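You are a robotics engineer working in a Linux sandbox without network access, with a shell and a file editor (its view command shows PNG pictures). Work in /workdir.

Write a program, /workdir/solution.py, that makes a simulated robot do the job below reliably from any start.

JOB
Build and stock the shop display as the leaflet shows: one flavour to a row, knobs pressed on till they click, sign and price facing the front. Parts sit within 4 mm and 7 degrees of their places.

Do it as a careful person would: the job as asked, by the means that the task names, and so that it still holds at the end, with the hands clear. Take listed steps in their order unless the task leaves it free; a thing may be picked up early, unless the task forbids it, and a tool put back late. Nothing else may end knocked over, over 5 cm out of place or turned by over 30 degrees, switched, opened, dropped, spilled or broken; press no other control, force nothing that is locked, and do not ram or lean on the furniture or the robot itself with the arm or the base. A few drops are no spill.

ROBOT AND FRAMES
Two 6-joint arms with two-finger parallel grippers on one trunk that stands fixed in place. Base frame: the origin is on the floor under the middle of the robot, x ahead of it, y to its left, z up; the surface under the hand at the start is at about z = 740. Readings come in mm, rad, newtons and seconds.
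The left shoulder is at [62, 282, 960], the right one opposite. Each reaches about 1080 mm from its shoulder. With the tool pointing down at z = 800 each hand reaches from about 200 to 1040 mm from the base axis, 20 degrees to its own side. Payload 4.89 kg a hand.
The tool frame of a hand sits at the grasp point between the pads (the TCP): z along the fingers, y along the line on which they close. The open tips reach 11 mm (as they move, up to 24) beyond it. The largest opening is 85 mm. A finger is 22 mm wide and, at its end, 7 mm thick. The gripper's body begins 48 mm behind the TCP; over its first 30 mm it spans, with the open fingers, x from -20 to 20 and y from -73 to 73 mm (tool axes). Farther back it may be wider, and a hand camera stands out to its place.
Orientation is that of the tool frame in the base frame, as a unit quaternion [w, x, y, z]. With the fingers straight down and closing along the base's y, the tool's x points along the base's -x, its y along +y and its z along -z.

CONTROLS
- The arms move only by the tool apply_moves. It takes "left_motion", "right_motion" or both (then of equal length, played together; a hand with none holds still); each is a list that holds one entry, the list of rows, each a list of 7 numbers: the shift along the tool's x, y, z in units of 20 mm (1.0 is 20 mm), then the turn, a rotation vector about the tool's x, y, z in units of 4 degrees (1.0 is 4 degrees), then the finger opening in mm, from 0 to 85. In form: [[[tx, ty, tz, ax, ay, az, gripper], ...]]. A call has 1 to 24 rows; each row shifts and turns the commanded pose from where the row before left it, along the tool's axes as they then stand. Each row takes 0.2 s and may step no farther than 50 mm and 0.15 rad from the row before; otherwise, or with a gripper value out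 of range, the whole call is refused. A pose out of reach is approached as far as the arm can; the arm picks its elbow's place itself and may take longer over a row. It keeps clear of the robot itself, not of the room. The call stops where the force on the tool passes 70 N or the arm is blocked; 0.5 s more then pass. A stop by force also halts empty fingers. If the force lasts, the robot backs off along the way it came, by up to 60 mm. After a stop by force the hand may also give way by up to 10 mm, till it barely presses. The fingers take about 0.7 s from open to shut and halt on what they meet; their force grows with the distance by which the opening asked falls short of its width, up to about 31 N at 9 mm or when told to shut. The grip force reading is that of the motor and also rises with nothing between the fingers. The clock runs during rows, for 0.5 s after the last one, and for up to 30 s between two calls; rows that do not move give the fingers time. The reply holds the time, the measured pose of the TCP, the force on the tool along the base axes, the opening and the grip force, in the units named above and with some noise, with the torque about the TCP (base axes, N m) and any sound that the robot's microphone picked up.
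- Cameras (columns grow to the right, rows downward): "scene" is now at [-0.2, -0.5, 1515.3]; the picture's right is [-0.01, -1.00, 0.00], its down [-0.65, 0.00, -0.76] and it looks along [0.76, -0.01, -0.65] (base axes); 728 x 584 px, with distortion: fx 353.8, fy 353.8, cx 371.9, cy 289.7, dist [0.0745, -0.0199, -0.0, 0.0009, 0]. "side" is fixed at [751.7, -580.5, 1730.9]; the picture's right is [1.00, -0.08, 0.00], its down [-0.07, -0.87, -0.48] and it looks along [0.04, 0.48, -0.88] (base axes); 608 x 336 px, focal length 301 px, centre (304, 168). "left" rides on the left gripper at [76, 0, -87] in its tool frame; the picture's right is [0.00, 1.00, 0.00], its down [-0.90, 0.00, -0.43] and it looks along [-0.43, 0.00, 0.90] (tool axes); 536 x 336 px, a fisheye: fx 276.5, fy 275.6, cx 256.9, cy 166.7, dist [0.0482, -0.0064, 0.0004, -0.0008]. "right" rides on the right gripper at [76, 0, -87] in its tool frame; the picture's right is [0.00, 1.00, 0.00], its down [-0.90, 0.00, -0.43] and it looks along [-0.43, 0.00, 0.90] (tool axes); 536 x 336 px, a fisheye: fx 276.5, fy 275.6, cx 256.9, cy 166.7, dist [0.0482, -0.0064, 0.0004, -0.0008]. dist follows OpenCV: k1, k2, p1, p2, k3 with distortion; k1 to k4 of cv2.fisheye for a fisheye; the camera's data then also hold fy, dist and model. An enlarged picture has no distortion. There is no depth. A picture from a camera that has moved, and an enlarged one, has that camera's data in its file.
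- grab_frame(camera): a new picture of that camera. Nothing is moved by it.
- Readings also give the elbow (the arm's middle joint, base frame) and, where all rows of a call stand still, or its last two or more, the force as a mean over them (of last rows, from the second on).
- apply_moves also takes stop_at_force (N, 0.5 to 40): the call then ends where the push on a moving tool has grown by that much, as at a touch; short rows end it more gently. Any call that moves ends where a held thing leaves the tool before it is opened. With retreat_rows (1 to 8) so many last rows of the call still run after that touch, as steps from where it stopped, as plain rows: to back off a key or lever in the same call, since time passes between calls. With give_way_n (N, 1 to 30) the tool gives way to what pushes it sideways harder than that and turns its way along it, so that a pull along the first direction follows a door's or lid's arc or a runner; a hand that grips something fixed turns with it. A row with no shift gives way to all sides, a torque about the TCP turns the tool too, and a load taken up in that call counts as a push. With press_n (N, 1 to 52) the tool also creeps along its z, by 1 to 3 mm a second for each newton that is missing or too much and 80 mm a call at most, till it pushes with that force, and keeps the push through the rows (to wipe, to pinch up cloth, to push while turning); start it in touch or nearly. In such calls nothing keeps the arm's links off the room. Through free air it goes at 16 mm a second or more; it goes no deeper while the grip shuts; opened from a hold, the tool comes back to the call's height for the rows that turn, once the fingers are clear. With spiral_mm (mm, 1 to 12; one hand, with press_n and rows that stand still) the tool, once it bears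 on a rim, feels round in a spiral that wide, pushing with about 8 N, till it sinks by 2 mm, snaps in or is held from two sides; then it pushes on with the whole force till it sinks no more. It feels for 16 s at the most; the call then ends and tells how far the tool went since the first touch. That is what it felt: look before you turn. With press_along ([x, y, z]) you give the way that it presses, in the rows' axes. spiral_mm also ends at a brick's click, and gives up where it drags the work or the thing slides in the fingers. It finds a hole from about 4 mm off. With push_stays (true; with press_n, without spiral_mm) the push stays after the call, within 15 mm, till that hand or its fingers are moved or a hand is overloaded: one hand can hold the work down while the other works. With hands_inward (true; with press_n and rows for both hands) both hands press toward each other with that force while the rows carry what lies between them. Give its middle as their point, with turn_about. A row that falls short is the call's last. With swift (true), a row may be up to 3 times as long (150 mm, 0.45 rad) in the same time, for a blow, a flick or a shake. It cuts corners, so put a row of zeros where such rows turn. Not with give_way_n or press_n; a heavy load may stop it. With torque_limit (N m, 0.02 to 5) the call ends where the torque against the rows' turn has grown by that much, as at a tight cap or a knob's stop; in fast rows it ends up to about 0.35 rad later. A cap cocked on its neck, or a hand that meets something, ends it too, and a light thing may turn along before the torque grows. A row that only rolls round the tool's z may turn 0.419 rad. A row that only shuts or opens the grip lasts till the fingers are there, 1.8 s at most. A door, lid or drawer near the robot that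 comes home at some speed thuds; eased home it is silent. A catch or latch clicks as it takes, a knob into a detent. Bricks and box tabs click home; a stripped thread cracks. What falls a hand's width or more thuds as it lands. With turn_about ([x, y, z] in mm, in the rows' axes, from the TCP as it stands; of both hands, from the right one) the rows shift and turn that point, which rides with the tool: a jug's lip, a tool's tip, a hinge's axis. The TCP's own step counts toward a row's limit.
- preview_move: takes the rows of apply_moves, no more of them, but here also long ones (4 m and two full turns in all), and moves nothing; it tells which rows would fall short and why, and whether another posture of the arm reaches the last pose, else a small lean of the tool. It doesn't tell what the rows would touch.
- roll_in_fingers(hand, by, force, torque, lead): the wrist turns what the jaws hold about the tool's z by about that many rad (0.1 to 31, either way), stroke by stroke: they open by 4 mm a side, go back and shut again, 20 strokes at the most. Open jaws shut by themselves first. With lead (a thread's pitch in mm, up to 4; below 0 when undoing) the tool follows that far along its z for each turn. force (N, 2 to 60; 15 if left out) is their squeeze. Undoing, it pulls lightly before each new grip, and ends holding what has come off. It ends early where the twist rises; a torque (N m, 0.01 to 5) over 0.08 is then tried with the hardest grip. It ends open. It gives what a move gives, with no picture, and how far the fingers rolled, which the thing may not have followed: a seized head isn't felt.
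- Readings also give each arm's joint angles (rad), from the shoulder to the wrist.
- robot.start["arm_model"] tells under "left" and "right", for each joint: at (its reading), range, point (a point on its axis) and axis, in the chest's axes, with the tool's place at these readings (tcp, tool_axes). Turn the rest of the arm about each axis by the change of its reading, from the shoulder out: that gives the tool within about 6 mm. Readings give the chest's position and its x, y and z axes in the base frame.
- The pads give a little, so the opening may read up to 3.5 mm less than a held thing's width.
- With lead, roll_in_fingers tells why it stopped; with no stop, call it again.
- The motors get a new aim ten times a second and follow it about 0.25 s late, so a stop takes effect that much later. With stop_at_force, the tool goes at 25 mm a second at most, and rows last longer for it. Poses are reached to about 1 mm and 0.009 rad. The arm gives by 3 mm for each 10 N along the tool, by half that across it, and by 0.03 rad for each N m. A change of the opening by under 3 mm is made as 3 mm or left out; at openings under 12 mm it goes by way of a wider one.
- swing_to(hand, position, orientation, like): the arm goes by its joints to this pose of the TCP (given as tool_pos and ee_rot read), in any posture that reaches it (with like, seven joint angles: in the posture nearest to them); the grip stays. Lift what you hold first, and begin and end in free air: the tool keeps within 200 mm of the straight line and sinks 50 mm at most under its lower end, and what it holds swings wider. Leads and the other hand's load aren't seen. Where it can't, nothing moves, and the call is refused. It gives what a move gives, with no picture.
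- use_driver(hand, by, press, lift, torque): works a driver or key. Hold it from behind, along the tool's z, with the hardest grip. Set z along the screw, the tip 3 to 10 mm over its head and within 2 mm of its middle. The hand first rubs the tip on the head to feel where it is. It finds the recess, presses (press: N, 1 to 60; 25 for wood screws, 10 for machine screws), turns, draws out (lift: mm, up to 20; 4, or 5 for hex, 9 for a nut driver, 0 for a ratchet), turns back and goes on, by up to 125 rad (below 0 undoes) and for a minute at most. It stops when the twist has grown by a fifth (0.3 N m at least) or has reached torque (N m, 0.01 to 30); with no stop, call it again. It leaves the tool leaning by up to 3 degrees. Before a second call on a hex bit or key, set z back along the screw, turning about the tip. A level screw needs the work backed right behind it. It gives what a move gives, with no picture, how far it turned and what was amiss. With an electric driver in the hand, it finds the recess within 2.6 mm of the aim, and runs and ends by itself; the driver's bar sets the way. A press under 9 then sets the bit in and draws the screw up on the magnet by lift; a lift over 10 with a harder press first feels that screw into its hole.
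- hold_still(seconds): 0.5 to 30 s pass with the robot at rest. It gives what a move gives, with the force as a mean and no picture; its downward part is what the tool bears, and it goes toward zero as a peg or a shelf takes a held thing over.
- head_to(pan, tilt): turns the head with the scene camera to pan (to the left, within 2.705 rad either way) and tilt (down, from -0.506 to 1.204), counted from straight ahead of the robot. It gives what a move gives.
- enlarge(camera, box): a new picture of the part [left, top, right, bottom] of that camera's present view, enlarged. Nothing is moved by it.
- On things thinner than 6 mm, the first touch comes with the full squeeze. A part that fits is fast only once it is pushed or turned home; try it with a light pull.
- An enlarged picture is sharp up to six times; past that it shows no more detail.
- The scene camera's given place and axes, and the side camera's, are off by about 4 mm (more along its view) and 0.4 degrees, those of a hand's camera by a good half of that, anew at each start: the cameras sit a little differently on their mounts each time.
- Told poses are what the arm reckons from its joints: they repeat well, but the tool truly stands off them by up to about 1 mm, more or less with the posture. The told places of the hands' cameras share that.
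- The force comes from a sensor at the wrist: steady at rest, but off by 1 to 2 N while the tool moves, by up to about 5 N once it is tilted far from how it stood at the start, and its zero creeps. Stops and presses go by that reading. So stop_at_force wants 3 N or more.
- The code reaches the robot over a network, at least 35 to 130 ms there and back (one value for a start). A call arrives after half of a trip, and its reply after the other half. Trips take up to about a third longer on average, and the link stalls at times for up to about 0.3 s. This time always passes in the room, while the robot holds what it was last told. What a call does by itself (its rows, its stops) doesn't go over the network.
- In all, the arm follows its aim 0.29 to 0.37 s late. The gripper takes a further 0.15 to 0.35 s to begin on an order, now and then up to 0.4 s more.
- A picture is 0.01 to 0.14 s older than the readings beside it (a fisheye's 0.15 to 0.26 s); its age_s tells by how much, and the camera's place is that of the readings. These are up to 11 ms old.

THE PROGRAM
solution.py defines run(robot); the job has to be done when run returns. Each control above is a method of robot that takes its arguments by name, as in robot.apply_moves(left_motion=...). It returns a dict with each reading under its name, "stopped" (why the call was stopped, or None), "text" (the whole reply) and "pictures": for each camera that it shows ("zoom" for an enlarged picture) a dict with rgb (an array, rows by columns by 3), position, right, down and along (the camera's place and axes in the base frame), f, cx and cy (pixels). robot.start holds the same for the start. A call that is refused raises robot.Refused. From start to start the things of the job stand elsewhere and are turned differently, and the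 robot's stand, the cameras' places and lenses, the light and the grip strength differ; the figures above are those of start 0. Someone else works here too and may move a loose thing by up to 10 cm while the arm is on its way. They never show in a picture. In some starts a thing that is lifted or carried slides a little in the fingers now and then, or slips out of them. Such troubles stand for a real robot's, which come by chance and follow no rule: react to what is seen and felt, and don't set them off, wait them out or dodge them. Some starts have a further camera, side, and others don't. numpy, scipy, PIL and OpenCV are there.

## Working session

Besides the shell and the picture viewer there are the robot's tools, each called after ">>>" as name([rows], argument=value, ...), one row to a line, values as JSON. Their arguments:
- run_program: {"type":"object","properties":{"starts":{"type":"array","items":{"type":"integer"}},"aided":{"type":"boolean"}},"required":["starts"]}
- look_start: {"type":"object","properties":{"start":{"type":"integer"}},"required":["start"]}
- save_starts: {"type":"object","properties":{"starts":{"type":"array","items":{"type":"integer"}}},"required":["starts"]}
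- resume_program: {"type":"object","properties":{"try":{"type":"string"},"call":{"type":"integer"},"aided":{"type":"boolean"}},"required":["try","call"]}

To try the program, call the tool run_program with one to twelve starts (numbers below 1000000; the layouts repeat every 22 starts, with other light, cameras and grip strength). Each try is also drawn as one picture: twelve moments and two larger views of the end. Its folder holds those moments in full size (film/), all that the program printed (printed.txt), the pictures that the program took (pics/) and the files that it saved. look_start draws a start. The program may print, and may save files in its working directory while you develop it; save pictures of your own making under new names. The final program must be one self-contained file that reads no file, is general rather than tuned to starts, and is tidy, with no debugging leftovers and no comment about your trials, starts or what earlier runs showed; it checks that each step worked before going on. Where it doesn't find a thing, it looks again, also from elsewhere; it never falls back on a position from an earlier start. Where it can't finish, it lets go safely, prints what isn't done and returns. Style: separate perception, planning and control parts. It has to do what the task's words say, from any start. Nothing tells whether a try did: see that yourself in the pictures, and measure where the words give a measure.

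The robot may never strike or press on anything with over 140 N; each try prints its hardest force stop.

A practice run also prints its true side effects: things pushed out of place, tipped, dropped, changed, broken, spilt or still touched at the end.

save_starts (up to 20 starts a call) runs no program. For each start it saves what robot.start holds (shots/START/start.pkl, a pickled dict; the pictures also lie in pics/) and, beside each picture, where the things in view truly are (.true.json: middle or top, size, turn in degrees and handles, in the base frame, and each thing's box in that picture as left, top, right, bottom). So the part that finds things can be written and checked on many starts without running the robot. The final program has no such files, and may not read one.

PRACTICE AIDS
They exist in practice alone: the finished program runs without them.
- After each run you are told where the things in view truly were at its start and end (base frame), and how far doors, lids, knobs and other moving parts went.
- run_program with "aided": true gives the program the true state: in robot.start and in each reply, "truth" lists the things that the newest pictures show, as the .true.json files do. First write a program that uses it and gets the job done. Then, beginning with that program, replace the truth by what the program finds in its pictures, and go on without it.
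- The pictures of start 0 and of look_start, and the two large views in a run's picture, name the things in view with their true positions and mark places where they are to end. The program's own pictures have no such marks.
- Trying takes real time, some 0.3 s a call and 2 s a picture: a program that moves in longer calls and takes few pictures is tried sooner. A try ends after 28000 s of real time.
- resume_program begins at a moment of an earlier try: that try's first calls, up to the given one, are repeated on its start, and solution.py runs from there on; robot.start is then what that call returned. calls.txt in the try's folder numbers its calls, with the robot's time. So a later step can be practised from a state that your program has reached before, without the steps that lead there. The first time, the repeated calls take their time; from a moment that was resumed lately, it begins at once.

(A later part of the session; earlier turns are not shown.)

View /workdir/pics/m.png

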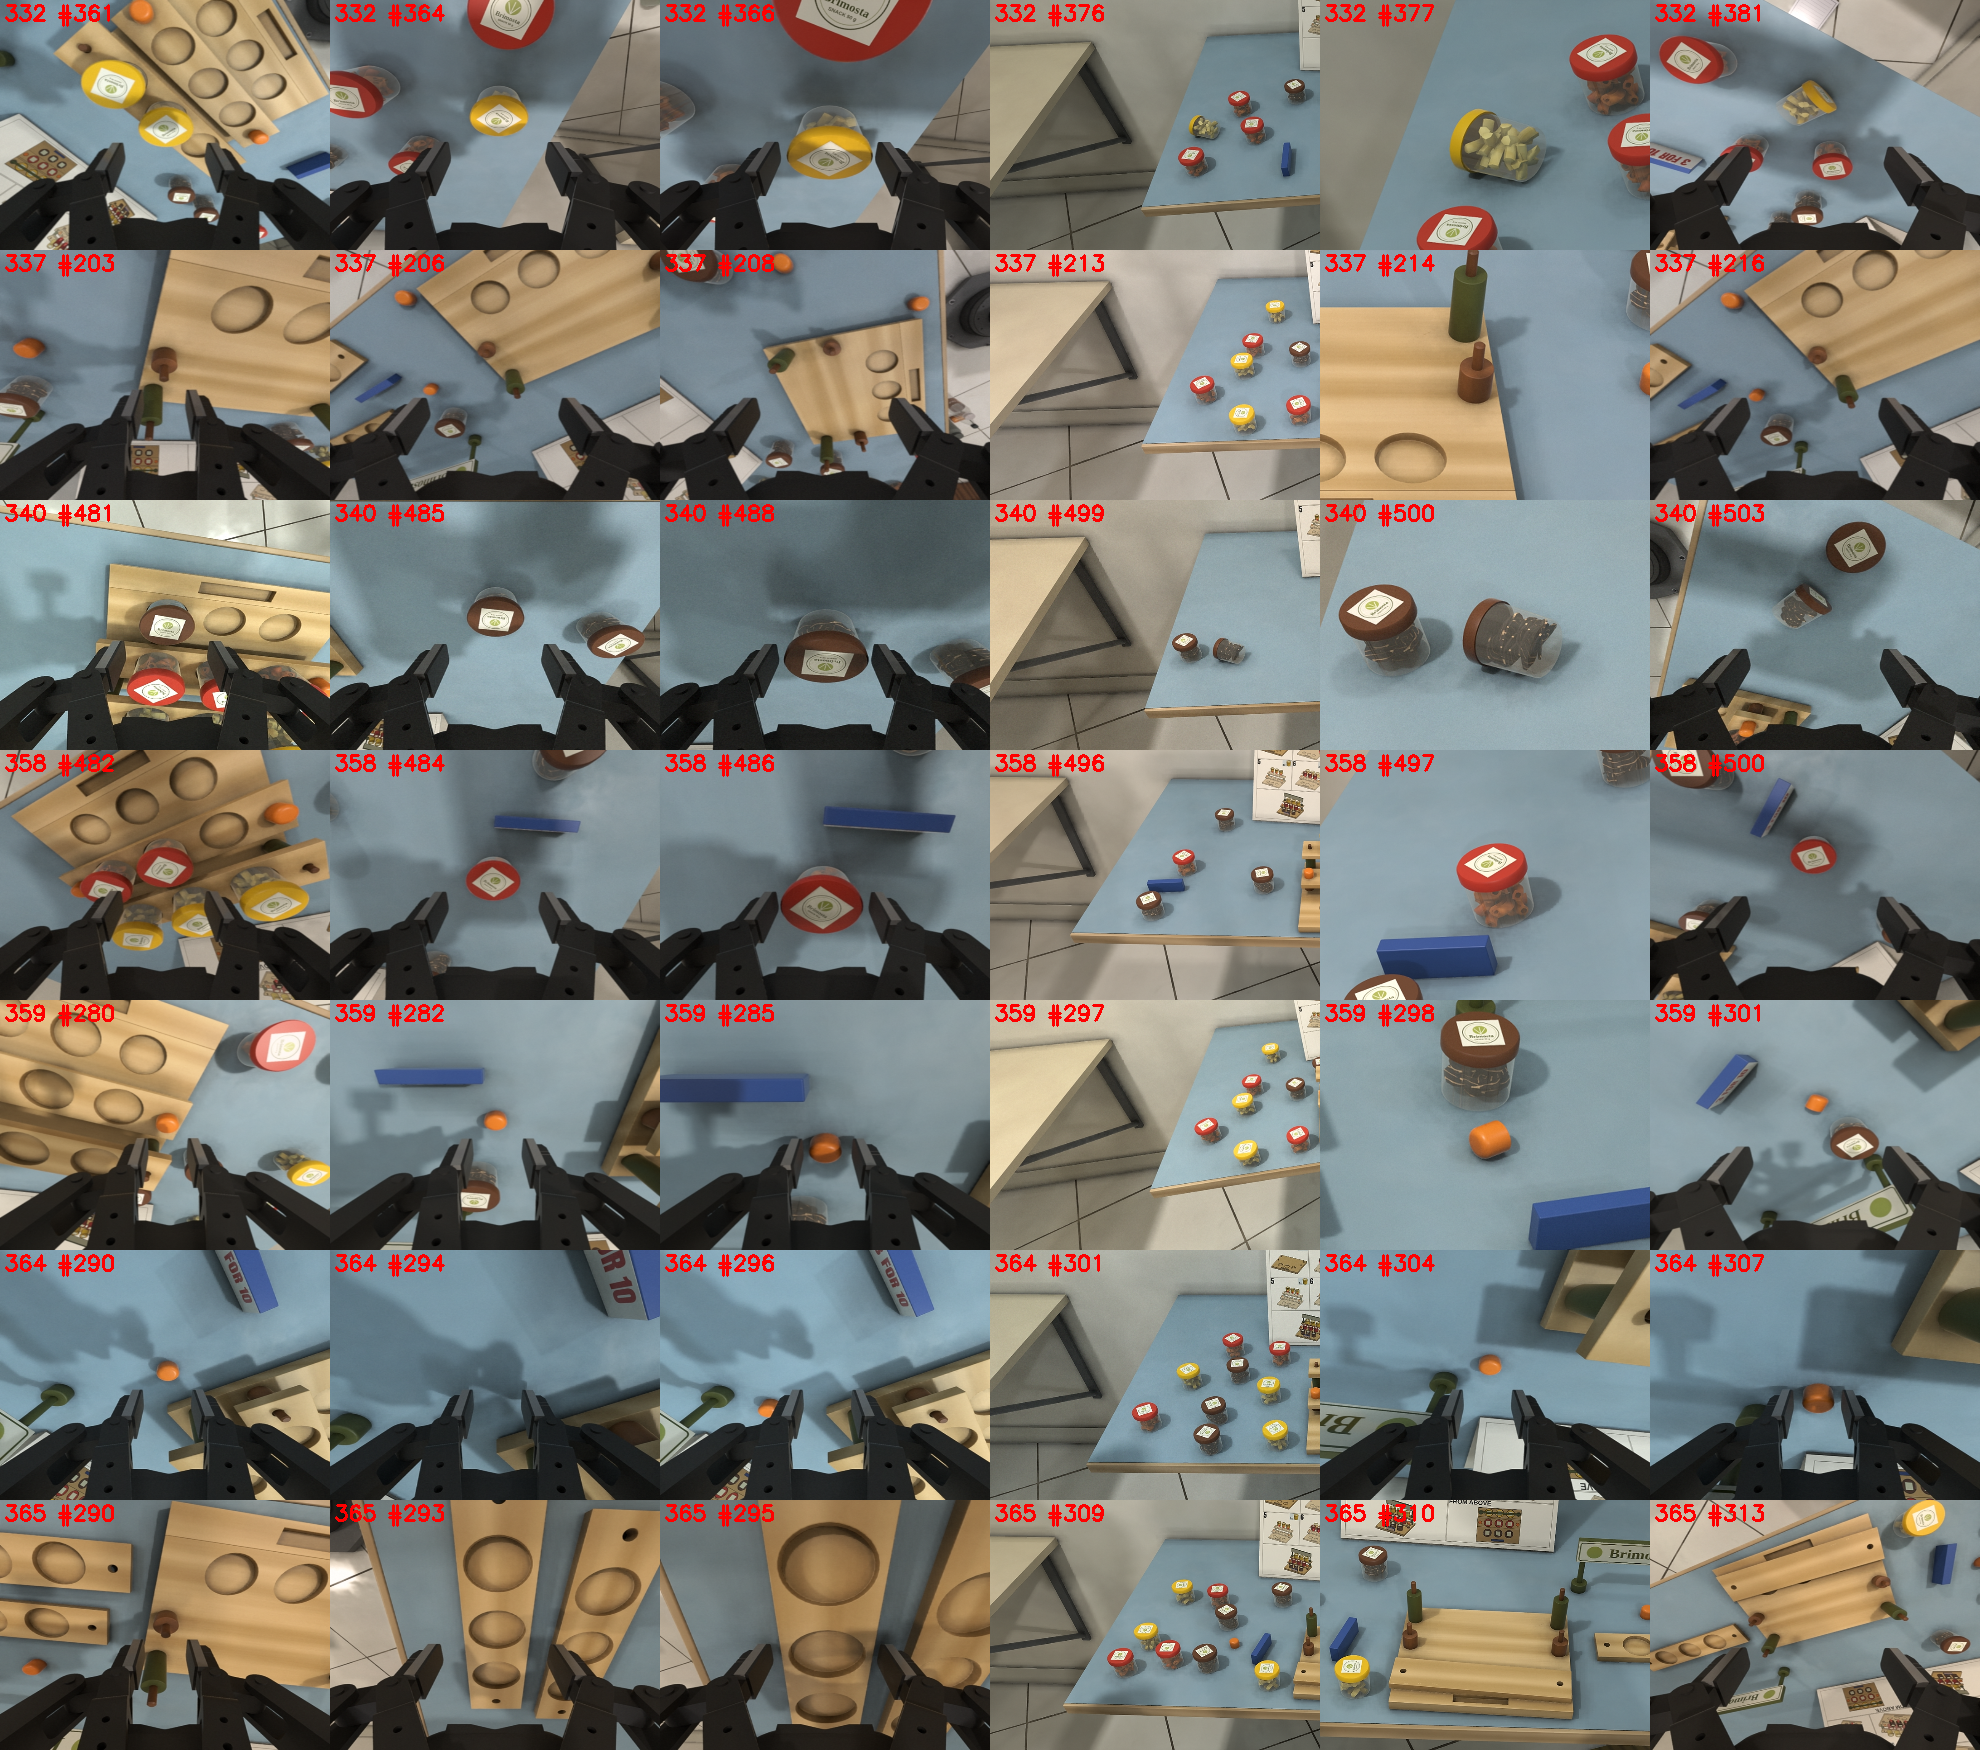

